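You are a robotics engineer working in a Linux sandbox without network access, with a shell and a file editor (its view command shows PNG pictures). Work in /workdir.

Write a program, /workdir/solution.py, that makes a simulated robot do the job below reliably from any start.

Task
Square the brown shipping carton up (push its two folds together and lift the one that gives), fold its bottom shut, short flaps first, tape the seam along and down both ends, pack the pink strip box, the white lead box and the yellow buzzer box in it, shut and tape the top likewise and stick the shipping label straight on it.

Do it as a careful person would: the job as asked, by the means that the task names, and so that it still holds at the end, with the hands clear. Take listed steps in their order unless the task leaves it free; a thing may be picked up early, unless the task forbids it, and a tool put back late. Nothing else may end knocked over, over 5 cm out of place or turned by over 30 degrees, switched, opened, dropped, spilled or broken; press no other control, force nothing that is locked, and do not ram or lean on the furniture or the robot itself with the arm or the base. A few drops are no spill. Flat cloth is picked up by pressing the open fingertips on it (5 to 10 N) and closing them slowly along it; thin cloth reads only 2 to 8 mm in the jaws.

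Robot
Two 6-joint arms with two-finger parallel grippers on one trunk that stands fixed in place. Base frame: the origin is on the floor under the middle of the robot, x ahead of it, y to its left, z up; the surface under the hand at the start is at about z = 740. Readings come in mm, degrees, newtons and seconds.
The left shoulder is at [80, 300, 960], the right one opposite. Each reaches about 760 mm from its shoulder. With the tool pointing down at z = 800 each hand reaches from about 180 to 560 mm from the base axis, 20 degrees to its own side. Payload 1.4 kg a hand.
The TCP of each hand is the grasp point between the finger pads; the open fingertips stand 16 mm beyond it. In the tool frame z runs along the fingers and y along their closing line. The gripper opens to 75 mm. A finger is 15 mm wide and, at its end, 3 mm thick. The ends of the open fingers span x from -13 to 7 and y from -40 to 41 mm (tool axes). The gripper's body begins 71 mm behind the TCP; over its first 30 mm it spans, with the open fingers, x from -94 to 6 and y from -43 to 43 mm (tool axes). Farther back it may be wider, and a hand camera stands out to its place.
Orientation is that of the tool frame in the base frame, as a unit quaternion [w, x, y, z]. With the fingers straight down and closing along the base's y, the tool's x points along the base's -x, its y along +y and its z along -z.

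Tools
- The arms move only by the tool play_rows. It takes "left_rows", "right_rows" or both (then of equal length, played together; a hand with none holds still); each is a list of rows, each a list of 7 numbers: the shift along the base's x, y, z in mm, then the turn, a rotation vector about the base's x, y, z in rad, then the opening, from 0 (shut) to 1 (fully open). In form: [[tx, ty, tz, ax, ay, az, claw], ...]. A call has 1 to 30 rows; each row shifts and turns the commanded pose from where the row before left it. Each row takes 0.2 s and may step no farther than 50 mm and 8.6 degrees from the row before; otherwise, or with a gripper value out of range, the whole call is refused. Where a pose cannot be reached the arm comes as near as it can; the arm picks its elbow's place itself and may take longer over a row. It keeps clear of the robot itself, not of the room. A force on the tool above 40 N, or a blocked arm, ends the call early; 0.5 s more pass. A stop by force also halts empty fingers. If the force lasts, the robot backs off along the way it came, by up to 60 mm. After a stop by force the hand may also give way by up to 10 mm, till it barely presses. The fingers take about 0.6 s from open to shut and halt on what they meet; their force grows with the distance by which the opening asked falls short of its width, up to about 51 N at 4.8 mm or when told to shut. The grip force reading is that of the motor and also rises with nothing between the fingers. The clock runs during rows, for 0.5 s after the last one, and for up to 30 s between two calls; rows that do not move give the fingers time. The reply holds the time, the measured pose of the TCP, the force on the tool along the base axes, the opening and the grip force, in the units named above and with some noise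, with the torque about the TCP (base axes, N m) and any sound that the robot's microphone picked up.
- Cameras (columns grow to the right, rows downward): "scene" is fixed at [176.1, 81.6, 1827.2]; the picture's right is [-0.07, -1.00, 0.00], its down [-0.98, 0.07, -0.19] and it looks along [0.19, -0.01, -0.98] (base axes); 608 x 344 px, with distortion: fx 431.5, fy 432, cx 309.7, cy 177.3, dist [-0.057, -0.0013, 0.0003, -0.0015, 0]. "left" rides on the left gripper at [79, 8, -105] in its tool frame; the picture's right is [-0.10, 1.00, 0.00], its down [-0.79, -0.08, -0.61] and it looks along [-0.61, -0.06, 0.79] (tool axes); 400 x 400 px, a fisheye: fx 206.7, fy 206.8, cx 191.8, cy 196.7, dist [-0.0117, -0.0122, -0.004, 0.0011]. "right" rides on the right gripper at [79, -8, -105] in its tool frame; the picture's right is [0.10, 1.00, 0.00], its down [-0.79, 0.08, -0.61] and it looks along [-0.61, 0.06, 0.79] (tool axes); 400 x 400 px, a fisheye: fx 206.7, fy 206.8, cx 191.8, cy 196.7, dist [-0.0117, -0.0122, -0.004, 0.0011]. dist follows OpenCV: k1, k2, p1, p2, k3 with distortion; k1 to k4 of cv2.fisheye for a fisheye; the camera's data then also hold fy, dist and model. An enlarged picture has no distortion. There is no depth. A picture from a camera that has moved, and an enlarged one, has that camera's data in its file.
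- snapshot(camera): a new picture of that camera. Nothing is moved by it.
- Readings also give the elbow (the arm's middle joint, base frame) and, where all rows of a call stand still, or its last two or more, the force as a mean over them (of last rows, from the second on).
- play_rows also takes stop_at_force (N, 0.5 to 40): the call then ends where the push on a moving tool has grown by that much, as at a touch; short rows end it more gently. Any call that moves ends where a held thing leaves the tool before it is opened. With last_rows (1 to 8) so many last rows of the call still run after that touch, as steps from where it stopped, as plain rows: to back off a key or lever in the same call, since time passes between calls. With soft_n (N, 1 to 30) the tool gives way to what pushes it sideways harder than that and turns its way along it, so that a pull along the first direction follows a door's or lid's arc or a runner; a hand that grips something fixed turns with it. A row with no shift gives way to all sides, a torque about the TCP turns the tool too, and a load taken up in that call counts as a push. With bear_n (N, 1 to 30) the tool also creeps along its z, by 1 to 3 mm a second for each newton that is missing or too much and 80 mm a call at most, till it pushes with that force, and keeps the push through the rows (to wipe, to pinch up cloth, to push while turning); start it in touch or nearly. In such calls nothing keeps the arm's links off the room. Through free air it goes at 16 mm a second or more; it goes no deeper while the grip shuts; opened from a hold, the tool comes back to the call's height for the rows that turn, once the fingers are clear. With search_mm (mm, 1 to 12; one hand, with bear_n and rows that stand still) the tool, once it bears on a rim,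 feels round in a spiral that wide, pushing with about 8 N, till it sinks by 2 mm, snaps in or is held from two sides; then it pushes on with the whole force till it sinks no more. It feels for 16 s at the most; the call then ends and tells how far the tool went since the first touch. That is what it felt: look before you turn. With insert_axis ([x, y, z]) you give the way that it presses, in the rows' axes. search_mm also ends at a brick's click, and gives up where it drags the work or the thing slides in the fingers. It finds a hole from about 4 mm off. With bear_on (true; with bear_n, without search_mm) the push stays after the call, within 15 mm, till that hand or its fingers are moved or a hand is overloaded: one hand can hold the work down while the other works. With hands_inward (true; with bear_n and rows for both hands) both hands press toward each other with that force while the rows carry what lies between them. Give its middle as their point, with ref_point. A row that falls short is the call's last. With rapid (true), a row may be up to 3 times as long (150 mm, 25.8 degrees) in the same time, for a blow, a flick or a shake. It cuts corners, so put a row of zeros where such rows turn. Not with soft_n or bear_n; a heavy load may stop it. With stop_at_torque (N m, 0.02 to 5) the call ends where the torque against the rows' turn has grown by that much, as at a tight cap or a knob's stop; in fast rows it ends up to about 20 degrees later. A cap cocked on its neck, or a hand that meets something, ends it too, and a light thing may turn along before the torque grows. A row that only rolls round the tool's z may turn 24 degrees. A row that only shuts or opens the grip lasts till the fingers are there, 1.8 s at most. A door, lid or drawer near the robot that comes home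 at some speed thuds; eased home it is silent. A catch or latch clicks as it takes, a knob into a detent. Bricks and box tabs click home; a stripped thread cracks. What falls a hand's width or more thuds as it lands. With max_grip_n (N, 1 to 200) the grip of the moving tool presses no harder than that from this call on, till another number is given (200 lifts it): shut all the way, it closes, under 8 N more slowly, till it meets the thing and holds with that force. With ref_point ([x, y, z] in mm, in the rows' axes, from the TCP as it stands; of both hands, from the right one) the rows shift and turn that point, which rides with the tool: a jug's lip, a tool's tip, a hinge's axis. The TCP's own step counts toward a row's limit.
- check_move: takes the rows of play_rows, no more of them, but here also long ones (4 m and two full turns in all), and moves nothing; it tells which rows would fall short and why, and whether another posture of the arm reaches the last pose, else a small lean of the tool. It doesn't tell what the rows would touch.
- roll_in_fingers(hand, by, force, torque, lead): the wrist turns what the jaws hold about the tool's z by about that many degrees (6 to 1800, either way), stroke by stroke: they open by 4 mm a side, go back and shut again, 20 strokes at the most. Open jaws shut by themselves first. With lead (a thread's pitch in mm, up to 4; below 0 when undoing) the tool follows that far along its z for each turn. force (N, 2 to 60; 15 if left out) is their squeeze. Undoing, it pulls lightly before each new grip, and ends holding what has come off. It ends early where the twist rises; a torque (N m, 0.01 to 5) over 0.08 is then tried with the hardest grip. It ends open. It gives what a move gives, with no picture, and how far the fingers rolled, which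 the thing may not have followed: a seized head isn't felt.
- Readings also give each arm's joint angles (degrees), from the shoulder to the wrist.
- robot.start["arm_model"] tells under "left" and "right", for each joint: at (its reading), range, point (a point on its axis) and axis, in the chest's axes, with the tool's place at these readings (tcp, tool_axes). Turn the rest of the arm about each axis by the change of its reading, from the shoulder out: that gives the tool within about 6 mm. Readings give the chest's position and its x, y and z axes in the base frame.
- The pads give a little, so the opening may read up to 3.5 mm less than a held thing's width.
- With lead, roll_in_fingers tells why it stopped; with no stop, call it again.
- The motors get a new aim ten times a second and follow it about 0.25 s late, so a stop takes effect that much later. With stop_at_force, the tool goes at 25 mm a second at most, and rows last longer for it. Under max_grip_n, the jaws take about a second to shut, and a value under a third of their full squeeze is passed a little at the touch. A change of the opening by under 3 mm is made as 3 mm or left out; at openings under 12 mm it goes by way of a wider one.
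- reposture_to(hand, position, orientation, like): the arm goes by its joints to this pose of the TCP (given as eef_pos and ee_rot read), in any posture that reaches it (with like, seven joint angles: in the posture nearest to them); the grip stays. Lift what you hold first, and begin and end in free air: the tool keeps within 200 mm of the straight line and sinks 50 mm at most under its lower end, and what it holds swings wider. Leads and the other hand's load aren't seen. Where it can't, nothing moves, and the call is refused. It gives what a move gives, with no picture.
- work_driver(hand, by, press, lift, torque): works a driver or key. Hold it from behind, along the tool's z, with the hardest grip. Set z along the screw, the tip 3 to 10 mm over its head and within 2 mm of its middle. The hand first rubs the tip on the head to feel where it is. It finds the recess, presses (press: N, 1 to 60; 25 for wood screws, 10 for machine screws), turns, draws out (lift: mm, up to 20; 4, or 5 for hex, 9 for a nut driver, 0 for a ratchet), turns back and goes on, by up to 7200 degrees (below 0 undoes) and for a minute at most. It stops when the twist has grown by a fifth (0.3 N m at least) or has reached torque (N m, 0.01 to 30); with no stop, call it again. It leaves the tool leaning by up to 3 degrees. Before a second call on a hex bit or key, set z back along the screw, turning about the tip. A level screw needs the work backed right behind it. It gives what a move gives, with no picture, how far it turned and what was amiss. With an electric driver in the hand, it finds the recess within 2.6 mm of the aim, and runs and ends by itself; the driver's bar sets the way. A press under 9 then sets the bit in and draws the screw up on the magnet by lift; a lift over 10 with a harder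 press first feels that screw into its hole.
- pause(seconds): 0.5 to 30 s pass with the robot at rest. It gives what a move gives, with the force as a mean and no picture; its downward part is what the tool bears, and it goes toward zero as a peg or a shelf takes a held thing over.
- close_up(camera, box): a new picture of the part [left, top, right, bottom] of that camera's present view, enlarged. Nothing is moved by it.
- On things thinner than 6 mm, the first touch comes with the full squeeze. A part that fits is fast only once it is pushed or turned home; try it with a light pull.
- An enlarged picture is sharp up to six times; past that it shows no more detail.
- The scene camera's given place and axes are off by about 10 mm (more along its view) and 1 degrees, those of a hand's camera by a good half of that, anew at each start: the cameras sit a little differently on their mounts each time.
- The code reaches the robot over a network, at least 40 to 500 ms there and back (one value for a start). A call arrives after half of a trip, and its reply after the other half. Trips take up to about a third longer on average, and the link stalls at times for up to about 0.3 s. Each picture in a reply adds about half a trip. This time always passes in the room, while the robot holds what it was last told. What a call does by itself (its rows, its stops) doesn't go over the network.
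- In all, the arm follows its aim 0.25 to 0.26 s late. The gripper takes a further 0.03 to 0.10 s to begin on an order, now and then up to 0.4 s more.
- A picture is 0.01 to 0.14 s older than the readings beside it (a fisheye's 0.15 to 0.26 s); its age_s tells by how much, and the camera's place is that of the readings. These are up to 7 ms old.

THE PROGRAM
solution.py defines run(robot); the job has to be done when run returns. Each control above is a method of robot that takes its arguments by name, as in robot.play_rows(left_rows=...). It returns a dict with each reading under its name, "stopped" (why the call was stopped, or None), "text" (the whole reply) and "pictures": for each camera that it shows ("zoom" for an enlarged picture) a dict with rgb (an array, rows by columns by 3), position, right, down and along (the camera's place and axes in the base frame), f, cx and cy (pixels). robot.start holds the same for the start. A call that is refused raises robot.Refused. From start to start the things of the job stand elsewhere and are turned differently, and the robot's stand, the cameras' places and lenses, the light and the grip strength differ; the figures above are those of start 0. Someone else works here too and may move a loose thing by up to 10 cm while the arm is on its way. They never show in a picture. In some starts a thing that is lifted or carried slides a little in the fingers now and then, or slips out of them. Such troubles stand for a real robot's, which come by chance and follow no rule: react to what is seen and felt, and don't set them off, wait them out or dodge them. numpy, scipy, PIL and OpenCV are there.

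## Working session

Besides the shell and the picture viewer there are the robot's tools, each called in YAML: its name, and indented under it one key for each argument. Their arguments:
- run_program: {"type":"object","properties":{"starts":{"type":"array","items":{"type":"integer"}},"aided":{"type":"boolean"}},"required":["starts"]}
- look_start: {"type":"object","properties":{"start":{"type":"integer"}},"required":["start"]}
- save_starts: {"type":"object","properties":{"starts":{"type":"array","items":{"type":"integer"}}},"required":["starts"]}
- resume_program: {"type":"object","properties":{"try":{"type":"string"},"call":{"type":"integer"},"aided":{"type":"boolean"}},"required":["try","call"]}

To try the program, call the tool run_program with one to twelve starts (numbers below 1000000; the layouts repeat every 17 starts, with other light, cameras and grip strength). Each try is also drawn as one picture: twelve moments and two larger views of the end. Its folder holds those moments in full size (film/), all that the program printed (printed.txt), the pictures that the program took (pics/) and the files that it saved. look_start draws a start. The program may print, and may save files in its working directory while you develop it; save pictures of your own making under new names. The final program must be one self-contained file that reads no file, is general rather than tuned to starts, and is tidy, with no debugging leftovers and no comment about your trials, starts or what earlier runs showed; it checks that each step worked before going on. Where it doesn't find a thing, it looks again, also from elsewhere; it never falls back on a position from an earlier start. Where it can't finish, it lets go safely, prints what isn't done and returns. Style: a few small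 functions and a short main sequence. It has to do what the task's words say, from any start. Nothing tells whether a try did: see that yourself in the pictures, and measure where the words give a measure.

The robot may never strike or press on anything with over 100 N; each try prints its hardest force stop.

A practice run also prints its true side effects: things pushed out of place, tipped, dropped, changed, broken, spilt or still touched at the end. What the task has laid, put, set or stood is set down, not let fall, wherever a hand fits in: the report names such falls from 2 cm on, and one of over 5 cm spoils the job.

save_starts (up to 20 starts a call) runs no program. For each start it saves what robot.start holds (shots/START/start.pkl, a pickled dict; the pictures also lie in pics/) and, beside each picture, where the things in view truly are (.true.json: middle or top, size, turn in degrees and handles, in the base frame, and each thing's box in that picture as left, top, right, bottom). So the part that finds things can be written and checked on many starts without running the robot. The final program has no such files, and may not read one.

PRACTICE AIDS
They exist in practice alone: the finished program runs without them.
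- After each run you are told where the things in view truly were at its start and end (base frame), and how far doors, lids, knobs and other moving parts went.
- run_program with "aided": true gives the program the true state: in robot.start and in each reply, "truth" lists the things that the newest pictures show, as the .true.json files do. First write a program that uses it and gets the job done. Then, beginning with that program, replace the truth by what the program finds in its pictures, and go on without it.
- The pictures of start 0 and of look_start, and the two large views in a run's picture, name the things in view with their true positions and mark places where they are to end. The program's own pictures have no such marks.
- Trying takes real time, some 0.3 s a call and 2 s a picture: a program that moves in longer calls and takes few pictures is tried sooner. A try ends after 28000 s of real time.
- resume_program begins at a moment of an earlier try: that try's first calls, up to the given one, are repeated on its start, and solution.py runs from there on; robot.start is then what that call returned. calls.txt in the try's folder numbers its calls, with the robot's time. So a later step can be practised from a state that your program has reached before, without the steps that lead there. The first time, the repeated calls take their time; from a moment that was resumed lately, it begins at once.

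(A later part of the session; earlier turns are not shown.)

```bash
cd /workdir; for d in runs/124_start*; do echo "## $d"; grep -n "MISHAP\|FAILED\|CRASH\|DONE\|STOP\|ANCHOR\|UNREACH\|TIGHT\|bare\|label at\|packed" $d/log.txt | cut -c1-130 | awk '{k=$2 $3 $4 $5} k!=p{print} {p=k}' | head -16; done
```

```text
## runs/124_start34
44:UNREACHABLE left [229.9 117.9 904.8] (array([-81.7, -27.4, 175.4, -25.8,  45.8,  47.7]), np.float64(-0.3776932476290824))
45:UNREACHABLE left [255.1 110.  899.5] (array([-72.9, -17.6, 174.9, -39.2,  38.1,  53.7]), np.float64(0.06765913295558335))
116:    bare [np.int64(0), np.int64(0), np.int64(0)]
148:    packed 0.97
161:    packed 0.80
174:    packed 0.97
203:STOP stopped in row 5 (right hand): the held thing left the tool; the commanded pose is now the measured one [] []
213:MISHAP the carton is not as it should be call 792
## runs/124_start35
86:MISHAP the long flaps did not fold call 339
87:UNREACHABLE right [ 412.5 -133.6 1095.5] (array([ 17.2,  29.3,  40.6, 100. ,  32.6, -71.2]), np.float64(-12.015633471531629))
145:    bare [np.int64(0), np.int64(0), np.int64(0)]
173:    packed 0.98
186:    packed 0.82
199:    packed 0.97
208:UNREACHABLE left [452.9 238.  911.9] (array([ 11.1,  42.3,  79.4,  86. , -66.2, 117.7]), np.float64(0.34916320224496644))
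229:STOP stopped in row 6 (right hand): the held thing left the tool; the commanded pose is now the measured one [] []
256:    bare [np.int64(0), np.int64(0), np.int64(0)]
273:STOP stopped in row 1 (right hand): the force on the tool passed its limit at 40 N (the readings are from after the stop); the
281:STOP stopped in row 4 (left hand): the force on the tool passed its limit at 40 N (the readings are from after the stop); the 
292:    label at (array([-15.3, -41.7]), np.float64(-179.75642819410564))
294:DONE t1245
## runs/124_start36
17:STOP stopped in row 3 (left hand): the force on the tool passed its limit at 40 N (the readings are from after the stop); the c
20:UNREACHABLE left [585.1 306.  836.2] (array([  1.5,  76.6,  13.8,  81. ,   5. , -30.1]), np.float64(-5.672076869766542))
21:STOP stopped in row 3 (left hand): the force on the tool passed its limit at 40 N (the readings are from after the stop); the c
46:UNREACHABLE left [682.2  70.7 797.3] (array([-20.6,  84.9,  13.8,  40.5,   8.4, -27.9]), np.float64(-2.717499035189965))
47:STOP stopped in row 3 (left hand): the force on the tool passed its limit at 40 N (the readings are from after the stop); the c
48:STOP stopped in row 1 (left hand): the force on the tool passed its limit at 40 N (the readings are from after the stop); the c
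51:STOP stopped in row 2 (left hand): the force on the tool passed its limit at 40 N (the readings are from after the stop); the c
106:STOP stopped in row 5 (right hand): the force on the tool passed its limit at 40 N (the readings are from after the stop); the
216:    bare [np.int64(0), np.int64(0), np.int64(0)]
241:STOP stopped in row 1 (left hand): the force on the tool passed its limit at 40 N (the readings are from after the stop); the 
269:MISHAP the white box does not go into the carton call 975
270:UNREACHABLE left [ 418.8   63.2 1074.5] (array([-36.9,  49. ,  13.8, 111.6,  -3.1,  52.7]), np.float64(-47.147226405919724))
290:STOP stopped in row 3 (left hand): the force on the tool passed its limit at 40 N (the readings are from after the stop); the 
291:STOP stopped in row 1 (left hand): the force on the tool passed its limit at 40 N (the readings are from after the stop); the 
294:STOP stopped in row 3 (left hand): the force on the tool passed its limit at 40 N (the readings are from after the stop); the 
301:UNREACHABLE left [622.9 394.6 805.2] (array([-4.7, 88. , 13.8, 75. , 39.9, 95. ]), np.float64(-5.2897926992354645))
## runs/124_start37
132:    bare [np.int64(0), np.int64(0), np.int64(0)]
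164:    packed 0.98
177:    packed 0.85
190:    packed 0.97
199:UNREACHABLE left [480.2 257.5 911.9] (array([ 13.1,  47.6,  69.8,  88.8, -66.5, 116. ]), np.float64(-0.7897032402183868))
220:STOP stopped in row 9 (right hand): the held thing left the tool; the commanded pose is now the measured one [] []
247:    bare [np.int64(0), np.int64(0), np.int64(0)]
267:STOP stopped in row 1 (right hand): the held thing left the tool; the commanded pose is now the measured one [] []
282:    label at (array([-12.4, -24.3]), np.float64(179.74869064953216))
284:DONE t1246
## runs/124_start39
51:STOP stopped in row 5 (right hand): the force on the tool passed its limit at 40 N (the readings are from after the stop); the 
93:UNREACHABLE right [ 423.6 -295.2 1012.9] (array([ -11.5,   25.6,   68.9,   95.3,   41.1, -104.6]), np.float64(-7.25857779077476
94:MISHAP the right hand cannot reach its place call 381
95:UNREACHABLE right [ 460.4 -212.1 1052. ] (array([  1. ,  33.7,  47.1,  97.9,  42.8, -87.8]), np.float64(-9.944422720039697))
146:UNREACHABLE right [ 462.4 -656.3  884. ] (array([-50.6,  73.5,  13.8,  90.7,  14.9,  97.8]), np.float64(-4.2369514623728985))
147:STOP  [('right', '4', '6.0')] []
148:STOP  [('right', '1', '6.0')] []
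150:ANCHOR right False [ 0.2 -3.3 -0.6 -2.6  2.5 -0.1] time: 873.7
175:    bare [np.int64(0), np.int64(0), np.int64(0)]
207:    packed 0.98
220:    packed 0.81
233:    packed 0.97
273:UNREACHABLE right [ 463.4 -656.7  884. ] (array([-50.5,  73.4,  13.8,  90.3,  14.8,  99.5]), np.float64(-2.4438206959748037))
277:STOP stopped in row 3 (right hand): the arm was blocked; the commanded pose is now the measured one [] []
278:STOP  [('right', '1', '25.0')] []
279:STOP  [('right', '1', '26.0')] []
## runs/124_start40
59:UNREACHABLE left [244.3 100.7 915.9] (array([-72.7, -30.7, 175.3, -29.1,  30.5,  58.3]), np.float64(-0.295293516010787))
130:    bare [np.int64(0), np.int64(0), np.int64(0)]
145:UNREACHABLE left [419.8 155.3 935.7] (array([  0.9,  40.6,  82.6,  84.8, -75.6,  93.2]), np.float64(3.1836338311672705))
163:    packed 0.98
169:UNREACHABLE left [615.3 362.1 823.3] (array([ 6.3, 78.2, 13.8, 70. ,  1.1, -3.4]), np.float64(-3.046840434297062))
171:MISHAP the carton is not as it should be call 636
172:UNREACHABLE left [ 376.5   66.7 1053. ] (array([-35.3,  27. ,  52.9,  88.3, -14.1,  51.1]), np.float64(-0.3187785846077702))
173:UNREACHABLE left [ 396.7   73.8 1044.1] (array([-33. ,  29.8,  50.8,  87.3, -13.3,  48. ]), np.float64(0.7089295192703133))
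174:UNREACHABLE left [614.5 361.3 832.9] (array([ 6.3, 77.2, 13.8, 71.1,  0.8, -2.9]), np.float64(-4.013273255265239))
177:STOP stopped in row 11 (left hand): the arm was blocked; the commanded pose is now the measured one [] []
198:    packed 0.78
211:    packed 0.95
219:MISHAP the carton is not as it should be call 763
## runs/124_start43
35:STOP stopped in row 5 (right hand): the force on the tool passed its limit at 40 N (the readings are from after the stop); the 
53:STOP  [('right', '9', '4.0')] []
58:ANCHOR right False [ 0.3 -1.2  0.8 -1.  -0.9 -0.4] time: 271.1
134:UNREACHABLE left [ 448.8 -155.8  949.7] (array([-36.3,  73.1,  13.8,  57.1, -51.8, -12.8]), np.float64(-5.897274626917183))
142:UNREACHABLE left [ 452.2 -152.8  951.8] (array([-35.9,  72.9,  13.8,  57.8, -52.1, -12.2]), np.float64(-7.549305067005465))
149:    bare [np.int64(0), np.int64(0), np.int64(0)]
177:    packed 0.98
190:    packed 0.86
203:    packed 0.97
231:STOP  [('right', '7', '12.0')] []
232:STOP  [('right', '1', '11.0')] []
233:STOP  [('right', '1', '12.0')] []
234:STOP  [('right', '1', '11.0')] []
236:MISHAP the carton is not as it should be call 828
237:ANCHOR right False [ 0.4  0.4 -0.7  0.4 -0.7  0.7] time: 1031.7
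250:STOP  [('right', '9', '12.0')] []
## runs/124_start44
68:MISHAP the carton is not as it should be call 294
69:UNREACHABLE right [ 352.7  -69.8 1110. ] (array([ 30.5,  17.8,  54.8,  88.7,  29.3, -56.1]), np.float64(-0.7166552291601676))
70:UNREACHABLE right [ 359.6  -95.9 1108.2] (array([ 27.2,  14.9,  58.8,  86.8,  27. , -51.6]), np.float64(1.1980893436548996))
122:STOP  [('right', '1', '4.0')] []
123:STOP  [('right', '1', '10.0')] []
129:ANCHOR right False [-0.2 -0.3 -0.4 -0.7  4.9  0.2] time: 579.5
142:    bare [np.int64(0), np.int64(0), np.int64(0)]
174:    packed 0.98
187:    packed 0.74
200:    packed 0.97
253:    bare [np.int64(0), np.int64(0), np.int64(0)]
271:MISHAP the label has stayed on its feeder call 974
281:MISHAP the label feeder has moved call 997
318:    label at (array([ -7.5, -24.4]), np.float64(-179.79744963786027))
320:DONE t1285
## runs/124_start45
119:STOP  [('right', '6', '6.0')] []
120:STOP  [('right', '1', '9.0')] []
126:ANCHOR right False [-0.3 -0.2 -0.  -1.5  5.   0.4] time: 625.1
139:    bare [np.int64(0), np.int64(0), np.int64(0)]
167:STOP stopped in row 6 (left hand): the held thing left the tool; the commanded pose is now the measured one [] ['left']
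168:MISHAP something slipped out of the fingers call 610
199:    packed 0.98
212:    packed 0.83
225:    packed 0.97
254:STOP stopped in row 11 (right hand): the held thing left the tool; the commanded pose is now the measured one [] []
280:MISHAP the tape does not hold the seam call 974
281:UNREACHABLE right [ 496.5 -214.2 1019.7] (array([  4.5,  55.4,  13.8, 114.6,  32.2, -97. ]), np.float64(-33.133060894472614))
292:STOP stopped in row 1 (right hand): the held thing left the tool; the commanded pose is now the measured one [] ['right']
293:MISHAP something slipped out of the fingers call 1006
323:    bare [np.int64(0), np.int64(0), np.int64(0)]
349:STOP stopped in row 4 (left hand): the force on the tool passed its limit at 40 N (the readings are from after the stop); the 
## runs/124_start46
31:MISHAP the yellow box is out of reach call 132
## runs/124_start48
33:UNREACHABLE left [560.4 -50.3 797. ] (array([-26.3,  85. ,  13.8,  57.9, -45.6,  58.9]), np.float64(-5.589276077923812))
34:UNREACHABLE left [560.4 -50.3 787. ] (array([-26.3,  86.1,  13.8,  56.8, -45.6,  58.9]), np.float64(-4.980593948173874))
37:UNREACHABLE left [560.4 -50.3 827. ] (array([-26.3,  81.7,  13.8,  61.2, -45.6,  58.9]), np.float64(-8.316304537630261))
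143:    bare [np.int64(0), np.int64(0), np.int64(0)]
154:UNREACHABLE left [419.8 155.3 935.7] (array([  0.9,  40.6,  82.6,  84.8, -75.6,  93.2]), np.float64(3.1836338311671994))
172:    packed 0.98
185:    packed 0.81
198:    packed 0.97
253:    bare [np.int64(0), np.int64(0), np.int64(0)]
287:    label at (array([-13.1, -27.1]), np.float64(-178.33747271373255))
289:DONE t1262
## runs/124_start49
31:STOP  [('right', '1', '12.0')] []
35:STOP  [('right', '6', '6.0')] []
37:STOP  [('left', '1', '9.0')] []
38:STOP  [('left', '1', '4.0'), ('right', '1', '10.0')] []
39:STOP  [('right', '1', '23.0')] []
43:ANCHOR left False [ 0.2  1.5 -0.8  0.7 -0.6 -0.4] time: 236.6
50:ANCHOR right False [-0.  -1.2  0.6 -0.7  0.6  0.3] time: 238.4
62:STOP stopped in row 5 (right hand): the force on the tool passed its limit at 40 N (the readings are from after the stop); the 
79:UNREACHABLE left [202.5 116.  915.9] (array([-87.2, -50.9, 178.2,  -8.4,  39.8,  52.5]), np.float64(-3.153384680721672))
81:UNREACHABLE left [227.5 108.3 904.9] (array([-75.3, -37.6, 180.3, -27.7,  28.9,  59.2]), np.float64(-5.304873597787406))
82:UNREACHABLE left [250.2  95.1 899.6] (array([-67.8, -21.6, 178.5, -43.3,  22.1,  62.6]), np.float64(-3.5215570503941365))
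83:UNREACHABLE left [260.2  94.6 912.8] (array([-64.3, -26.8, 175.9, -36.1,  18.8,  64.1]), np.float64(-0.9150853560506675))
85:MISHAP the flap was not caught call 248
101:STOP  [('right', '9', '12.0')] []
102:STOP  [('right', '1', '14.0')] []
107:ANCHOR right False [ 0.1 -1.1  0.8 -1.   1.   0.1] time: 373.4
```

```bash
cd /workdir; sed -n '184,230p' runs/124_start34/log.txt | cut -c1-200; cat lk.py | head -30
```

```text
   flap t826 l at [428.5 166.6 900.3] err [-4.   0.3  0.4] 1.0deg F [ 2.9  0.9 -0.3] w 2.6
site (20, 0, 0) worth 10
   #58 t832 slr [424.9 -54.3 843. ] yaw 0.0 tip 0 w=91 n=-0 f=-2 l=63 r=63 fit 0.45 | off [ 0.5 -0.6] 0.1  tip 0
   #59 t841 slr [424.5 -54.3 843. ] yaw -0.3 tip 0 w=91 n=-0 f=-2 l=63 r=63 fit 0.50 | off [-0.4  0. ] -0.1  tip 0
   far t856 l at [447.8  51.3 863.7] err [-1.   1.7  0.3] 1.7deg F [ 1.8 -0.3  3. ] w 2.6
   #60 t865 slr [422.1 -51.8 843. ] yaw -0.1 tip 0 w=91 n=2 f=66 l=89 r=89 fit 0.37 | off [-0.3 -0.1] -0.1  tip 0
    near 14 6 [-22.    9.8  61.3]
    near 16 4 [-22.9  12.7  61. ]
    near 17 5 [-22.1  13.3  59.8]
    near 19 7 [-22.1  15.8  59.3]
    near 23 8 [-22.3  20.1  58.4]
    near 31 9 [-22.6  27.6  55.3]
    near 40 9 [-22.2  36.8  49.8]
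    near 49 8 [-23.   44.4  42.4]
   #61 t878 slr [422.1 -52.7 843. ] yaw -0.0 tip 0 w=91 n=65 f=67 l=89 r=89 fit 0.30 | off [-1.1 -0.7] -0.3 n+8 tip 0
   #62 t888 slr [424.9 -54.  843. ] yaw 0.4 tip 0 w=91 n=48 f=45 l=89 r=89 fit 0.41 | off [-0.2 -0.7] -0.2  tip 0
== 9 tape_seam call 736 t888
site (-30, -60, -8) worth 7
   #63 t905 slr [423.6 -53.3 843. ] yaw 0.2 tip 0 w=91 n=48 f=45 l=89 r=89 fit 0.34 | off [-1.5 -0.1] -0.3  tip 0
STOP stopped in row 5 (right hand): the held thing left the tool; the commanded pose is now the measured one [] []
   slid t916 l at [344.2 -12.  824.2] err [-5.9 -3.6 -1.3] 1.6deg F [-1.4  3.  -5.5] w 55.9
   slid t916 r at [ 364.6 -264.9  828.3] err [-1.2  6.5  2.8] 2.1deg F [ 3.  -3.2  0.4] w 56.2
   #64 t918 slr [ 359.3 -139.6  843. ] yaw 36.7 tip 0 w=91 n=48 f=45 l=89 r=89 fit 0.32 | off [-0.8  0.2] -0.1  tip 0
    gun score 1.63
   #65 t934 gun [ 513. -458.] 37 err [-0.2  0.5] -0.6 ['s', 'r']
    arrived [-5.1  3.  -4.2]
   grip t942 r at [ 487.  -495.1  760.4] err [-2.7  1.7 -3.6] 0.2deg F [0.2 0.  2.4] w 21.8
   #66 t952 sl [ 360.7 -139.4  843. ] yaw 36.3 tip 0 w=91 n=47 f=45 l=89 r=89 fit 0.37 | off [0.5 0.4] -0.5  tip 0
   #67 t965 sl [ 362.6 -143.6  843. ] yaw 36.4 tip 0 w=91 n=84 f=85 l=89 r=89 fit 0.04 | off [ 2.2 -4. ] -0.1 n-6 f-5 tip 0
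MISHAP the carton is not as it should be call 792
    gun score 1.60
   #68 t992 gun [ 515. -459.] 36 err [0.5 0.9] -1.2 ['s', 'r']
   #69 t998 sr [ 358.7 -138.6  843. ] yaw 36.8 tip 0 w=91 n=52 f=52 l=85 r=84 fit 0.53 | off [-1.7  0.9] 0.2 l-4 r-4 tip 0
    gun score 1.98
   #70 t998 gun [ 515. -458.] 37 err [0.5 1.2] -0.8 ['s', 'r']
    label score 2.51
   #71 t998 label [ 601. -252.] -13 err [-1.6  0.2] 0.4 ['s', 'r']
site (-20, -80, -8) worth 8
    gun score 1.58
   #72 t1012 gun [ 515. -459.] 37 err [0.4 0.2] -0.6 ['s', 'r']
    arrived [ 0.8 -1.7  0.2]
   grip t1021 r at [ 491.6 -499.2  763.6] err [ 0.4 -1.1 -0.4] 0.6deg F [-3.2  1.6  2.2] w 21.8
   #73 t1031 sl [ 360.4 -139.3  843. ] yaw 36.0 tip 0 w=91 n=54 f=50 l=85 r=84 fit 0.33 | off [-0.   0.2] -0.6 l-4 r-4 tip 0
   #74 t1043 sl [ 363.  -143.7  843. ] yaw 36.5 tip 0 w=91 n=82 f=85 l=85 r=84 fit 0.02 | off [ 2.6 -4.2] -0.1 n-8 f-5 l-5 r-6 tip 0
MISHAP the carton is not as it should be call 852
    gun score 1.61
   #75 t1070 gun [ 515. -461.] 37 err [-0.4  1.5] 0.2 ['s', 'r']
# lk.py run n1 n2 ... [cams] : montage of kept looks
import sys,glob,pickle,cv2,numpy as np
d=glob.glob('/workdir/runs/%s*'%sys.argv[1])[0]; cams=[a for a in sys.argv[2:] if a.isalpha()]; cams=cams[0] if cams else 'slr'; H=int(__import__('os').environ.get('H',300))
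rows=[]
for a in sys.argv[2:]:
    if a.isalpha(): continue
    s=pickle.load(open(glob.glob(d+'/looks/%03d_*'%int(a))[0],'rb'))
    ims=[cv2.resize(v['rgb'],None,fx=H/v['rgb'].shape[0],fy=H/v['rgb'].shape[0],interpolation=cv2.INTER_AREA if H<v['rgb'].shape[0] else cv2.INTER_CUBIC) for v in s['views'] if v['camera'][0] in cams]
    if ims: im=np.ascontiguousarray(np.hstack(ims)); cv2.putText(im,a,(4,18),0,0.6,(255,255,0),2); rows.append(im)
W=1300; lines=[[]]
for r in rows:
    if sum(x.shape[1] for x in lines[-1])+r.shape[1]>W and lines[-1]: lines.append([])
    lines[-1].append(r)
lines=[np.hstack(l) for l in lines]; W=max(l.shape[1] for l in lines)
cv2.imwrite('/workdir/pics/m.png',np.vstack([np.pad(l,((0,0),(0,W-l.shape[1]),(0,0))) for l in lines])[...,::-1])
```

```bash
cd /workdir; cat fin/track.py fin/mask.py; H=380 python3 lk.py 124_start34 66 67
```

```text
from carton import *

EDGE_SPOTS = np.array([np.roll((1, side, along), 0) if k == 0 else (1, along, side) for k in (0, 1) for side in (-1, 1) for along in np.linspace(-0.86, 0.86, 7)], float)
EDGE_OUT = np.where(np.abs(EDGE_SPOTS) == 1, EDGE_SPOTS, 0) * (0, 1, 1)
EDGE_RUN = np.abs(EDGE_OUT[:, [0, 2, 1]])
CARTON = {'card': 1, 'tape': 0.8, 'green': -1, 'grey': -0.8, 'pink': -0.3, 'yellow': -0.3, 'red': -0.3}
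TICKS = np.linspace(-1, 1, 41)
NAMES = ('x', 'y', 'yaw', 'walls', *FLAPS)


def depths(panels, eye, points):
    """How far behind each point its line of sight passes through each panel; inf where it misses."""
    normals = units(np.cross(panels[:, 1], panels[:, 2]))
    local = np.linalg.inv(np.stack([panels[:, 1], panels[:, 2], normals], 1))
    start, ways = (eye - panels[:, :1]) @ local, units(points - eye) @ local
    far = -start[..., 2] / (ways[..., 2] + 1e-9)
    hit = (np.abs(start + far[..., None] * ways).max(-1) < 1) & (far > 0)
    return np.where(hit, far - np.linalg.norm(points - eye, axis=1), np.inf)


def edge_profiles(view, carton, reach):
    """For the edge spots that a view shows: their numbers, their directions across the edge, and how well the picture fits each shift that way."""
    panels, eye = carton.panels(), view.T[:3, 3]
    points, runs, outs = ((table @ panels).reshape(-1, 3) for table in (EDGE_SPOTS, EDGE_RUN, EDGE_OUT))
    normals = units(np.cross(runs, outs))
    across = units(np.cross(runs, points - eye))
    across *= np.sign((across * outs).sum(1))[:, None]
    points = points + 2 * np.abs((normals * across).sum(1))[:, None] * across
    beyond = depths(panels, eye, points + 3.5 * across)
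    parallel = np.abs(normals[::len(EDGE_SPOTS)] @ normals.T) > 0.94
    px = view.project(points + np.array([0 * across, across, units(runs)]))
    shown = np.flatnonzero((beyond.min(0) > -12) & ~(parallel & (beyond < 25)).any(0) & (depths(panels, eye, points - 2.5 * across).min(0) > -25)
                           & np.isfinite(px).all((0, 2)) & (resample(view, view.free, points[None])[0] > 0.5))
    if not len(shown):
        return shown, across[shown], np.zeros((0, len(TICKS))), np.zeros(0), np.zeros(0)
    spot, step, run = (a[shown, None, None] for a in (px[0], px[1] - px[0], px[2] - px[0]))
    scale = np.linalg.norm(step, axis=-1, keepdims=True)
    lines = spot + reach * TICKS[:, None] * step + vec(-2.5, 0, 2.5)[:, None, None] * run
    half = np.maximum(max(1.0, reach / 20), 1.0 / scale) * step
    inner, outer = (cv2.remap(view.layers, (lines + s * half).reshape(len(shown), -1, 2).astype(np.float32), None, cv2.INTER_LINEAR).reshape(len(shown), 3, -1, 4) for s in (-1, 1))
    free = np.minimum(inner[..., 3], outer[..., 3]).min(1) > 0.99
    change = ((inner - outer)[..., :2].mean(1) ** 2).sum(-1)
    edge = change / (change + 100) * free
    card = (inner + outer)[..., 2].mean(1) / 2
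    outline = np.isinf(beyond.min(0))[shown]
    behind = np.exp(-np.abs(TICKS[:, None] - TICKS) * 3) * (TICKS[:, None] > TICKS + 0.06) / 5
    weight = np.sqrt(np.linalg.norm(runs[shown], axis=1) / 60) * (0.8 if view.camera == 'scene' else np.minimum(1, scale.ravel() / 0.9))
    inside, outside = (free - card) @ behind.T, card @ behind
    fit = edge - 0.4 * free - 0.25 * inside - 0.1 * outline[:, None] * outside
    return shown, across[shown], fit * weight[:, None], weight, outline


def varied(carton, change):
    return carton.changed(*change[:3], **{name: carton.angles[name] + c for name, c in zip(NAMES[3:], change[3:])})


def strayed(carton, guess):
    """The change that leads from the guess to the carton."""
    turns = {name: carton.angles[name] for name in NAMES[3:]}
    S = guess.changed(**turns).S
    yaw = azimuth_of(turn(Z, -azimuth_of(S[:3, 0])) @ carton.S[:3, 0])
    return np.r_[(carton.S - S)[:2, 3], yaw, [turns[name] - guess.angles[name] for name in turns]]


def snug(views, carton, reach, guess, spread):
    """Shift the carton's edges by up to reach so that they fit the pictures best; also gives the fit."""
    spots = [(EDGE_SPOTS @ varied(carton, change).panels()).reshape(-1, 3) for change in np.eye(9, 8)]
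    found = [edge_profiles(view, carton, reach) for view in views]
    shown, across, fits, weights, outline = (np.concatenate(part) for part in zip(*found))
    slopes = ((np.array(spots[:-1]) - spots[-1])[:, shown] * across).sum(2)
    fits = np.pad(gaussian_filter1d(fits, max(2, 1.2 * 20 / reach), axis=1, mode='nearest'), ((0, 0), (1, 1)), 'minimum')
    rows, off = np.arange(len(shown)), strayed(carton, guess)

    def score(changes):
        ticks = (changes @ slopes * (20 / reach) + 21.5).clip(0, 42).astype(int)
        return fits[rows, ticks].sum(1) - 1.5 * np.log1p(((off + changes) / spread) ** 2).sum(1)
    random = np.random.default_rng(0)
    middle, width = np.zeros(8), np.minimum(reach * vec(0.4, 0.4, 0.15, 0.2, 0.3, 0.3, 0.3, 0.3), spread)
    for _ in range(8):
        changes = middle + width * random.normal(size=(250, 8))
        best = changes[np.argsort(-score(changes))[:20]]
        middle, width = best.mean(0), 0.3 * width + 0.7 * best.std(0)
    return varied(carton, middle), score(middle[None])[0], weights[outline > 0].sum()


def prepare(view):
    card = evidence(view, CARTON)
    logs = 100 * np.log(cv2.GaussianBlur(view.rgb.astype(np.float32), (0, 0), 0.7) + 8)
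    view.layers = np.dstack([logs.mean(2), 1.5 * (logs[..., 0] - logs[..., 1]), card, view.free]).astype(np.float32)


def track(views, guess, loose):
    """The carton near a guess that fits the pictures best, with the angles that are loose; and how well it fits."""
    for view in views:
        prepare(view)
    spread = vec(12, 12, 4, *(25 if name in loose else 3 for name in NAMES[3:]))

    def best_of(cartons, *reaches):
        for reach in reaches:
            fits = sorted((snug(views, carton, reach, guess, spread) for carton in cartons), key=lambda fit: -fit[1])
            cartons = [fit[0] for fit in fits[:max(2, len(fits) // 4)]]
        return fits[0]

    def unfolded(best):
        for name in loose:
            tried = best_of([best[0].changed(**{name: angle}) for angle in range(2, 104, 12)], 14)[0]
            best = best_of([best[0], tried, tried], 8)
        return best
    best = unfolded(best_of([guess, best_of([guess], 32)[0]], 14, 8))
    for yaw, enough in ((0, 0.2), (22, 0.1), (-22, 0.1)):
        if best[1] < enough * best[2]:
            starts = [guess, guess.changed(**best[0].angles)][:1 + bool(loose)]
            wide = [start.changed(x, y, yaw) for x, y in itertools.product(range(-90, 91, 36), repeat=2) for start in starts]
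            best = max(best, unfolded(best_of(wide, 36, 22, 14, 8)), key=lambda fit: fit[1])
    return Carton(best[0].S, **{**guess.angles, **{name: best[0].angles[name] for name in loose}}), best[1] / max(best[2], 1)
from rig import *

FINGER_HULL = np.array([(7, 0, 16), (-13, 0, 16), (7, 4, 16), (-13, 4, 16), (7, 34, -58), (7, 0, -62), (-80, 0, -62), (-80, 34, -58)])
CUBE = np.array([(x, y, z) for x in (-1, 1) for y in (-1, 1) for z in (-1, 1)], float)


def arm_hulls(arm):
    """Corner points of convex pieces that cover an arm."""
    T = arm.at()
    points = chain(arm.hand, joints_for(arm.hand, T)[0])[1]
    hand = [(FINGER_HULL + (0, arm.width / 2, 0)) * (1, s, 1) for s in (1, -1)]
    hand += [CUBE * (51, 66, 25) + (-43, 0, -85), CUBE * (36, 36, 48) + (-44, 0, -155)]
    stalk = [CUBE * (50, 9, 9) + (30, 0, -120), CUBE * 16 + (79, 8 * SIDE[arm.hand], -105)]
    links = [np.vstack([a + 30 * CUBE, b + 30 * CUBE]) for a, b in zip(points[1:4], points[2:5])]
    return [apply(T, p) for p in hand], [apply(T, p) for p in stalk] + links


def paint(view, mask, corners, value=1):
    """Fill the picture of a convex body."""
    px = view.project(np.vstack([a + (corners - a) * s for a in corners for s in (0, 0.25, 0.5)]))
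    px = px[np.isfinite(px).all(1)].clip(-3000, 3000)
    if len(px) > 2:
        cv2.fillConvexPoly(mask, cv2.convexHull(px.round().astype(np.int32)), value)
    return mask


def open_part(view):
    """The part of a picture that the robot's own arms leave free."""
    mask = np.zeros(view.rgb.shape[:2], np.uint8)
    for hand, arm in view.arms.items():
        near, far = arm_hulls(arm)
        for corners in near + ([] if hand == view.camera else far):
            paint(view, mask, corners)
    if view.model == 'fisheye':
        rows, columns = np.indices(mask.shape)
        mask[(np.hypot(columns - view.c[0], rows - view.c[1]) > view.f[0]) | (rows > 330)] = 1
    return 1 - cv2.dilate(mask, np.ones((5, 5), np.uint8))


def resample(view, image, points, outside=0):
    """The values of a picture-sized array at a grid of points in space."""
    px = np.nan_to_num(view.project(points), nan=-9).clip(-9, 9999).astype(np.float32)
    return cv2.remap(image, px[..., 0], px[..., 1], cv2.INTER_LINEAR, borderValue=outside)


def lattice(F, half, step):
    """A grid of points in the x-y plane of the frame F; columns follow x and rows y."""
    xs, ys = (np.arange(-h, h + step / 2, step) for h in half)
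    return F[:3, 3] + xs[None, :, None] * F[:3, 0] + ys[:, None, None] * F[:3, 1]
```

View /workdir/pics/m.png

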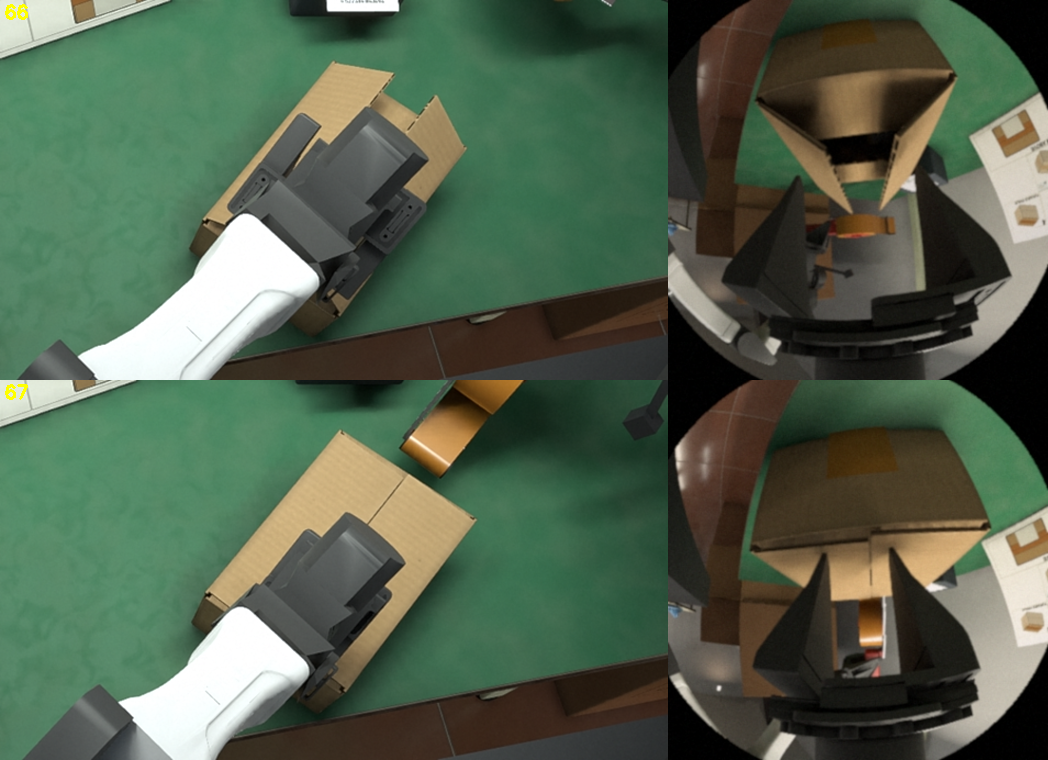

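```bash
cd /workdir; for d in runs/119_start* runs/124_start*; do echo -n "${d#runs/} "; grep -B1 "^     ready\|MISHAP the carton is not" $d/log.txt | grep "^   #" | sed -E 's/.* t[0-9]+ ([a-z]+) .* n=([-0-9]+) f=([-0-9]+) .*fit ([-0-9.]+) \| off (\[[^]]*\]).*/\1 \2 \3 \4 \5;/' | tr '\n' ' ' | cut -c1-150; echo; done; cat tv.py | head -40; cat L.py
```

```text
119_start17 sl 86 85 0.16 [ 5.5 -4.9]; 

119_start18 
119_start19 sl 83 100 0.15 [ 5.1 -1.5]; s 83 100 -0.54 [ -50.7 -125.8]; 

119_start20 sl 84 85 0.07 [ 2.4 -0.8]; sl 90 87 0.18 [1.3 0.6]; 

119_start21 sl 88 91 0.22 [ 7.  -2.9]; sl 90 88 0.08 [ 6.2 -3.6]; 

119_start23 
119_start24 sl 88 89 0.38 [ 0.1 -0.6]; sl 89 86 0.35 [-1.3 -1.2]; 

119_start25 sl 88 88 0.30 [ 0.3 -0.5]; sl 88 85 0.26 [ 0.4 -0.9]; 

119_start26 sl 90 94 0.32 [-0.7 -4.4]; slr 48 43 0.06 [-0.1  3.5]; sl 93 88 0.37 [ 1.1 -0.9]; 

119_start30 sl 86 89 0.25 [ 1.4 -1.5]; sl 93 89 0.28 [-0.8 -1.5]; 

119_start32 sl 90 96 0.25 [-1.4 -1.5]; sl 91 88 0.20 [ 0.  -1.2]; 

119_start33 sl 80 92 0.39 [0.2 0.5]; sl 88 87 0.33 [ 0.3 -0.5]; 

124_start34 sl 88 87 0.13 [ 1.8 -5.2]; sl 84 85 0.04 [ 2.2 -4. ]; sl 82 85 0.02 [ 2.6 -4.2]; sl 82 85 0.02 [ 2.  -4.5]; sl 81 85 0.04 [ 2.4 -3.7]; 

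124_start35 sl 88 86 0.11 [ 3.6 -1.4]; sl 91 87 0.23 [0.2 0.3]; 

124_start36 sl 86 94 0.23 [ 0.4 -1. ]; 

124_start37 sl 89 90 0.20 [ 6.8 -4. ]; sl 90 85 0.16 [ 3.5 -2.5]; 

124_start39 sl 90 86 0.21 [ 5.9 -2.2]; sl 92 89 0.15 [ 2.2 -2.1]; 

124_start40 sl 88 87 0.10 [ 5.7 -2. ]; sl 1 -4 -0.16 [14.4  0.5]; slr -13 18 0.04 [10.8 -0.4]; slr -8 5 0.05 [4.2 0.4]; slr -7 4 0.06 [4.1 0.5]; slr -7 4 0.06 [3.

124_start43 sl 87 84 0.08 [ 0.1 -3.8]; slr 46 43 0.00 [-1.9 -1.3]; slr 45 44 -0.04 [-2.6 -2.1]; slr 45 44 -0.01 [-2.4 -1.6]; slr 45 44 -0.03 [-2.4 -2. ]; 

124_start44 slr 7 78 -0.31 [10. 45.]; sl 89 95 0.22 [ 2.7 -0.2]; sl 86 93 0.20 [ 0.6 -0.9]; 

124_start45 sl 88 96 0.28 [0.8 0.3]; sl 93 89 0.28 [-0.1 -0.5]; sl 93 87 0.33 [-0.4 -0.3]; 

124_start46 
124_start48 sl 89 91 0.20 [ 3.3 -3. ]; sl 93 88 0.26 [ 1.7 -0.7]; 

124_start49 sl 89 101 0.26 [ 1.4 -0.7]; sl 94 87 0.28 [-1.5 -0. ]; 

exec(open('/workdir/tt.py').read().split("if __name__")[0])
rows=[]
for f in files(*sys.argv[1:]):
    s=case(f); c=track(s['views'],s['guess'],s['loose']); t=s['true']; sp=vec(12,12,4,*(25 if n in s['loose'] else 3 for n in NAMES[3:]))
    print(s['name'],{k:round(a) for k,a in t.angles.items()},s['legs'],'fit',np.round(c.fit),'true fit',np.round(snug(s['views'],t,8,s['guess'],sp)[1:]))
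    rows.append(panel(s,[t,c],H=int(os.environ.get('H',330))))
sheet(rows)
import sys,pickle,glob,json,os,time,re,types
def log(*a): print(*a)
for _f in os.environ.get('MODS','kin cam plan rig mask cal see things carton hands').split():
    if os.path.exists('/workdir/fin/%s.py'%_f): exec(compile(re.sub(r'^from [a-z]+ import \*$','',open('/workdir/fin/%s.py'%_f).read(),flags=re.M),'/workdir/fin/%s.py'%_f,'exec'))
np.set_printoptions(precision=2,suppress=True,linewidth=200)
_l=open('/workdir/lib.py').read(); exec(_l[_l.index('def lastrun'):_l.index('HP=')]); exec(_l[_l.index('def load'):])
def layout(n):
    T={}
    for f in glob.glob('/workdir/shots/%d/pics/*.true.json'%(n%17)):
        for t in json.load(open(f))['things']: T[t['name']]=t
    return T
def things(V): return {t['name']:t for v in V for t in v.truth or []}
def fake_rig(V):
    r=Rig.__new__(Rig); r.arms={h:copy.copy(a) for h,a in V[0].arms.items()}; r.scene_shift=np.eye(4); r.blocks={}
    r.robot=types.SimpleNamespace(start={'pictures':{'scene':{'position':next(v for v in V if v.camera=='scene').given[:3,3]}}}); return r
def calviews(d):
    V=load(d+'/cal.pkl'); Ts,P,errs,sh=pickle.load(open(d+'/fit.pkl','rb')); rig=fake_rig(V); rig.scene_shift=sh
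    for v in V:
        for h,a in v.arms.items(): a.offset,a.mount=errs[h]
        rig.correct(v)
    G=pose(R=turn(Z,(errs['left'][0][0]+errs['right'][0][0])/2))
    return V,P,G
CAL=sorted(glob.glob('/workdir/runs/09[89]_*')+['/workdir/runs/097_start%d'%n for n in (1,5,8)],key=lambda d:int(d.split('start')[1]))
def look(run,n):
    s=pickle.load(open(glob.glob('/workdir/runs/%s*/looks/%03d_*'%(run,n))[0],'rb')); V=[]
    for d in s['views']:
        v=View.__new__(View); v.__dict__.update(d); v.arms={}
        for h,a in d['arms'].items(): v.arms[h]=Arm.__new__(Arm); v.arms[h].__dict__.update(a)
        V.append(v)
    s['views']=V; return s
```

```bash
cd /workdir; cat tt.py; ls runs/124_start34/looks | head -3; nproc
```

```text
import sys
exec(open('/workdir/T.py').read())
from scipy.ndimage import gaussian_filter1d
def err(c,t):
    d=(c.S@pose(-25*Z))[:3,3]-(t.S@pose(-25*Z))[:3,3]
    return np.r_[d[:2],azimuth_of(turn(Z,-azimuth_of(t.S[:3,0]))@c.S[:3,0]),[c.angles[k]-t.angles[k] for k in NAMES[3:]]]
def tip(c): return np.degrees(np.arccos(min(1,max(abs(c.S[2,2]),abs(c.S[2,1])))))
def one(f):
    s=case(f); t=s['true']
    if t is None: return
    g=s['guess']; P=float(os.environ.get('P',0))
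    if P:
        r=np.random.default_rng(int(f[-14:-11])); a=r.uniform(0,7); g=g.changed(P*np.cos(a),P*np.sin(a),r.normal()*P/8)
    t0=time.process_time(); c=track(s['views'],g,s['loose']); e=err(c,t)
    return s['name'],s['step'][:14],''.join(v.camera[0] for v in s['views']),''.join(k[0] for k in s['loose']),err(g,t),e,c.fit,tip(t),time.process_time()-t0
if __name__=='__main__':
    import multiprocessing as mp
    R=[r for r in mp.Pool(2).map(one,files(*sys.argv[1:]),4) if r]
    E=np.array([r[5] for r in R]); d=np.hypot(E[:,0],E[:,1]); bad=(d>float(os.environ.get('D',6)))|(np.abs(E[:,2])>2.5)|(np.abs(E[:,3])>5)|(np.abs(E[:,4:]).max(1)>10)
    for r,b in zip(R,bad):
        if b: print(*r[:4],'g',*r[4].round().astype(int),'| e',*r[5].round().astype(int),'fit %.0f/%.0f'%r[6],'tip %.0f'%r[7])
    print(len(R),'bad',bad.sum(),'pos median %.1f p90 %.1f'%(np.median(d),np.percentile(d,90)),'angles p90',np.percentile(np.abs(E[:,2:]),90,axis=0),'cpu %.1f'%np.mean([r[8] for r in R]),'fit ratio pct',np.percentile([r[6][0]/r[6][1] for r in R],(0,5,50)).round(2).tolist())
001_pink.pkl
002_pink.pkl
003_carton.pkl
2
```

```bash
cd /workdir; sed -n '226,262p' runs/124_start43/log.txt | cut -c1-170; sed -n '128,149p' runs/124_start43/log.txt | cut -c1-150
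```

```text
    near 54 8 [-27.2  46.7  38. ]
   #65 t993 slr [ 366.  -116.6  843. ] yaw -13.9 tip 0 w=92 n=65 f=69 l=89 r=89 fit 0.27 | off [-3.4 -0.6] -1.8  tip 0
   #66 t1002 slr [ 363.1 -121.   843. ] yaw -13.2 tip 0 w=92 n=46 f=43 l=89 r=89 fit 0.28 | off [-2.   1.2] -1.2  tip 0
== 9 tape_seam call 819 t1002
site (-20, 20, 0) worth -5
STOP  [('right', '7', '12.0')] []
STOP  [('right', '1', '11.0')] []
STOP  [('right', '1', '12.0')] []
STOP  [('right', '1', '11.0')] []
   #67 t1015 slr [ 363.2 -123.6  843. ] yaw -14.0 tip 0 w=92 n=46 f=43 l=89 r=89 fit 0.00 | off [-1.9 -1.3] -2.1  tip 0
MISHAP the carton is not as it should be call 828
ANCHOR right False [ 0.4  0.4 -0.7  0.4 -0.7  0.7] time: 1031.7
left_eef_pos: [315.9, 349.2, 1048.9]
left_ee_rot: [0.258, -0.072, 0.962, 0.044]
left_wrist_force: [2.8, 0.2, 2.4]
left_torque: [-0.01, -0.04, -0.05]
left_grip_width: 74.6
left_grasp_force
   #68 t1033 sr [ 361.8 -119.3  843. ] yaw -13.0 tip 0 w=92 n=45 f=44 l=87 r=89 fit 0.55 | off [-3.3  2.9] -1.1  tip 0
    gun score 1.85
   #69 t1033 gun [ 370. -473.] 26 err [-2.3  4.7] -0.6 ['s', 'r']
    label score 2.27
   #70 t1033 label [ 563. -338.] -5 err [-4.   0.4] -1.5 ['s', 'r']
site (-20, 20, 0) worth -5
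STOP  [('right', '9', '12.0')] []
STOP  [('right', '1', '13.0')] []
STOP  [('right', '1', '14.0')] []
STOP  [('right', '1', '14.0')] []
   #71 t1049 slr [ 362.5 -124.3  843. ] yaw -14.2 tip 0 w=92 n=45 f=44 l=87 r=89 fit -0.04 | off [-2.6 -2.1] -2.2  tip 0
MISHAP the carton is not as it should be call 853
ANCHOR right False [ 0.2  0.3 -0.7  0.7 -0.4  0.2] time: 1065.7
left_eef_pos: [315.1, 347.7, 1048.1]
left_ee_rot: [0.257, -0.072, 0.963, 0.044]
left_wrist_force: [1.2, -0.8, 1.8]
left_torque: [0.0, -0.03, -0.04]
left_grip_width: 74.6
left_grasp_force:
   #33 t562 sl [ 384.5 -173.9  918. ] yaw 41.5 tip 0 w=86 n=87 f=84 l=89 r=89 fit 0.08 | off [ 0.1 -3.8] 1.4  tip 0
     ready roller [155.4   8.3 -31.3] F [ 4.6  0.5 -3.9] w 21.8 grip off [-1.7 -3.   1.9]
     up roller [125.9  -1.8 -17.4] F [ 4.6 -0.3 -7.2] w 21.8 
     over roller [94.2 -0.5 17.4] F [ 6.8  0.8 -1.3] w 21.8 
     first half roller [ 9.4  2.2 14. ] F [4.  1.4 1.7] w 21.8 grip off [-1.5 -0.1  2.5]
     second half roller [-92.1   3.3  14.1] F [ 1.6 -0.3  4.4] w 21.8 
UNREACHABLE left [ 448.8 -155.8  949.7] (array([-36.3,  73.1,  13.8,  57.1, -51.8, -12.8]), np.float64(-5.897274626917183))
UNREACHABLE left [ 448.8 -155.8  943.5] (array([-36.3,  73.7,  13.8,  56.4, -51.8, -12.8]), np.float64(-4.502688288932523))
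     edge roller [-101.6    0.8   13.7] F [1.6 1.3 3.4] w 21.8 
     round roller [-136.1   -0.9  -22.9] F [-1.  -0.8 -2.7] w 21.8 
     down roller [-125.7    0.5  -56.4] F [-4.5 -0.6 -1.7] w 21.8 grip off [-2.6 -2.3  5.7]
     HEARD heard: snap
     cut roller [-131.9    5.4  -50.2] F [-2.9  0.8 -5.9] w 21.8 
     away roller [-158.5   -0.1  -69.9] F [ 1.   0.6 -1.1] w 21.8 
UNREACHABLE left [ 452.2 -152.8  951.8] (array([-35.9,  72.9,  13.8,  57.8, -52.1, -12.2]), np.float64(-7.549305067005465))
    gun score 1.60
   #37 t647 gun [ 375. -477.] 25 err [ 2.3 -0. ] -1.0 ['s', 'r']
   #38 t647 s [ 387.8 -168.   918. ] yaw 44.4 tip 0 w=86 n=87 f=84 l=89 r=89 fit 0.40 | off [-2.3  2.7] -0.6 f-7 tip 0
camera left (-40, 62, 0, 230) 10 1.00
camera right (80, 15, -40, 230) 9 0.63
   #40 t662 slr [ 388.1 -168.2  918. ] yaw 44.7 tip 0 w=86 n=86 f=92 l=89 r=89 fit 0.27 | off [-2.1  2.5] -0.3  tip 0
    bare [np.int64(0), np.int64(0), np.int64(0)]
```

```bash
cd /workdir; echo 36; sed -n '1,54p' runs/124_start36/log.txt | grep -v "score" | cut -c1-150; echo 46; sed -n '1,42p' runs/124_start46/log.txt | grep -v score | cut -c1-130
```

```text
36
== 0 survey call 0 t0
cal 7984 7981 2519 scene 328 rms 0.61 [183  43  33  25  12  32 106  89   0   0  51  65  89 154  72 142 104 178  24  61  75 107  85  34  76 112 162  66
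cal [  2.    -0.31   0.23   5.    -0.    -0.05   5.09   2.2  -12.48  -0.76   0.    -0.31   2.52  -0.97   0.    -0.64  -0.08  -3.32   1.43   0.64   1.6
    ink -49.1
edge 315 wall 525 flat [473. -67.] -69 err [ 1.6 -0.8] 0.2|gun [ 625. -527.] 25 err [0.  1.5] 0.1|label [ 652. -276.] -23 err [-1.   1.2] -0.5|pink [4
== 1 erect call 88 t120
parking white (180, 0, -10, 0) 10
     to (560, 400, 80) 10
   #1 t150 white [590. 309.] 32 err [12.4 -1.3] -0.5 ['s', 'l']
STOP stopped in row 3 (left hand): the force on the tool passed its limit at 40 N (the readings are from after the stop); the commanded pose is now th
    arrived [11.4 -0.7 15.8]
   grip t156 l at [596.5 305.4 792. ] err [11.4 -0.7 15.8] 3.1deg F [-9.  -0.3  0. ] w 75.0
UNREACHABLE left [585.1 306.  836.2] (array([  1.5,  76.6,  13.8,  81. ,   5. , -30.1]), np.float64(-5.672076869766542))
STOP stopped in row 3 (left hand): the force on the tool passed its limit at 40 N (the readings are from after the stop); the commanded pose is now th
parking white (180, 0, -20, 0) 10
     to (580, 400, 80) 10
   #2 t165 white [571. 313.] 25 err [ 1.9 -2.8] -0.1 ['s', 'l']
parking white (180, 0, -10, 0) 10
     to (560, 400, 80) 10
   #3 t172 white [576. 315.] 25 err [ 6.5 -1.5] -0.1 ['s', 'l']
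    arrived [5.5 0.5 4.1]
   grip t183 l at [572.1 312.7 776.7] err [1.4 0.7 0.5] 0.5deg F [-4.   0.2 -0.1] w 53.9
   #4 t199 white [603. 399.] 79 err [14.2  1.2] -0.8 ['s', 'l']
parking pink (180, 0, 0, 0) 10
     to (400, 400, 0) 10
   #5 t206 pink [405. 288.] 29 err [ 0.4 -1.5] -1.0 ['s', 'l']
    arrived [7.7 0.5 3.5]
   grip t218 l at [409.4 287.4 779.5] err [7.3 0.5 4.5] 1.1deg F [-1.6  1.5  0.1] w 50.9
   #6 t232 pink [424. 402.] 0 err [1.6 0.3] -0.4 ['s', 'l']
parking yellow (180, 0, -40, 12) 10
     to (380, 310, 0) 10
   #7 t242 yellow [695.  72.] 6 err [14.  -4.5] -1.3 ['s', 'l']
UNREACHABLE left [682.2  70.7 797.3] (array([-20.6,  84.9,  13.8,  40.5,   8.4, -27.9]), np.float64(-2.717499035189965))
STOP stopped in row 3 (left hand): the force on the tool passed its limit at 40 N (the readings are from after the stop); the commanded pose is now th
STOP stopped in row 1 (left hand): the force on the tool passed its limit at 40 N (the readings are from after the stop); the commanded pose is now th
    arrived [0. 0. 0.]
   grip t248 l at [675.1  69.3 766.2] err [ 6.3 -3.   8.9] 2.1deg F [ 6.4 -2.   1.4] w 56.2
STOP stopped in row 2 (left hand): the force on the tool passed its limit at 40 N (the readings are from after the stop); the commanded pose is now th
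   #8 t267 yellow [381. 306.] 2 err [ 4.1 -0.8] -0.6 ['s', 'l']
parking yellow (180, 0, 0, 0) 10
46
== 0 survey call 0 t0
cal 6966 9026 3063 scene 376 rms 0.64 [259  37  41  13   2  24 122 102 168  82  91 108 204  81 157 114 173  39  86 103 173  82  58
cal [-0.28 -0.45  0.36 -0.16  0.45 -0.67 -0.87  0.17 -4.4  -0.14 -0.22 -0.17 -0.97 -0.09 -0.16  0.75  2.77 -0.17 -0.51  4.59  0.7 
    ink -36.9
edge 230 wall 555 flat [400. -72.] -95 err [-0.4  0.4] -1.4|gun [ 470. -495.] -1 err [1.4 4.3] 1.2|label [ 592. -329.] 8 err [-3.3
== 1 erect call 88 t123
parking white (180, 0, 0, 0) 10
     to (420, 400, 0) 10
   #1 t150 white [446. 306.] 11 err [-0.1 -5.2] 0.3 ['s', 'l']
    arrived [-1.7  0.4  0.6]
   grip t156 l at [441.8 305.3 775.9] err [-1.7 -0.3 -1.1] 0.3deg F [0.  0.7 3.4] w 54.0
   #2 t169 white [421. 402.] 0 err [ 0.7 -4. ] 0.3 ['s', 'l']
parking pink (180, 0, 0, 0) 10
     to (340, 325, 0) 10
   #3 t175 pink [333. 218.] -1 err [ 2.3 -3.2] 0.9 ['s', 'l']
    arrived [ 0.9 -0.5 -0.2]
   grip t182 l at [333.9 216.7 774.1] err [ 3.4 -1.  -0.9] 0.7deg F [-3.8  0.4  1.8] w 50.8
   #4 t198 pink [331. 324.] 0 err [ 1.6 -4.4] 0.5 ['s', 'l']
parking yellow (0, 0, -30, -12) -307
drag yellow (1, 1, 315, 50, -60) -134
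MISHAP the yellow box is out of reach call 132
   #5 t211 sr [349.8 -70.5 742.5] yaw -3.4 tip 0 w=-1 n=0 f=0 l=0 r=0 fit 0.40 | off [ 0.6 -2.6] 0.2  tip 0
   #6 t211 gun [ 468. -496.] -2 err [-0.2  3.9] -0.0 ['s', 'r']
   #7 t211 label [ 593. -329.] 7 err [-3.   3.3] 0.4 ['s', 'r']
   #8 t211 pink [330. 324.] 0 err [ 0.4 -4.6] 0.7 ['s', 'l']
   #9 t211 white [419. 400.] 1 err [-0.8 -5.6] 0.9 ['s', 'l']
   #10 t211 yellow None ['s', 'r']
```

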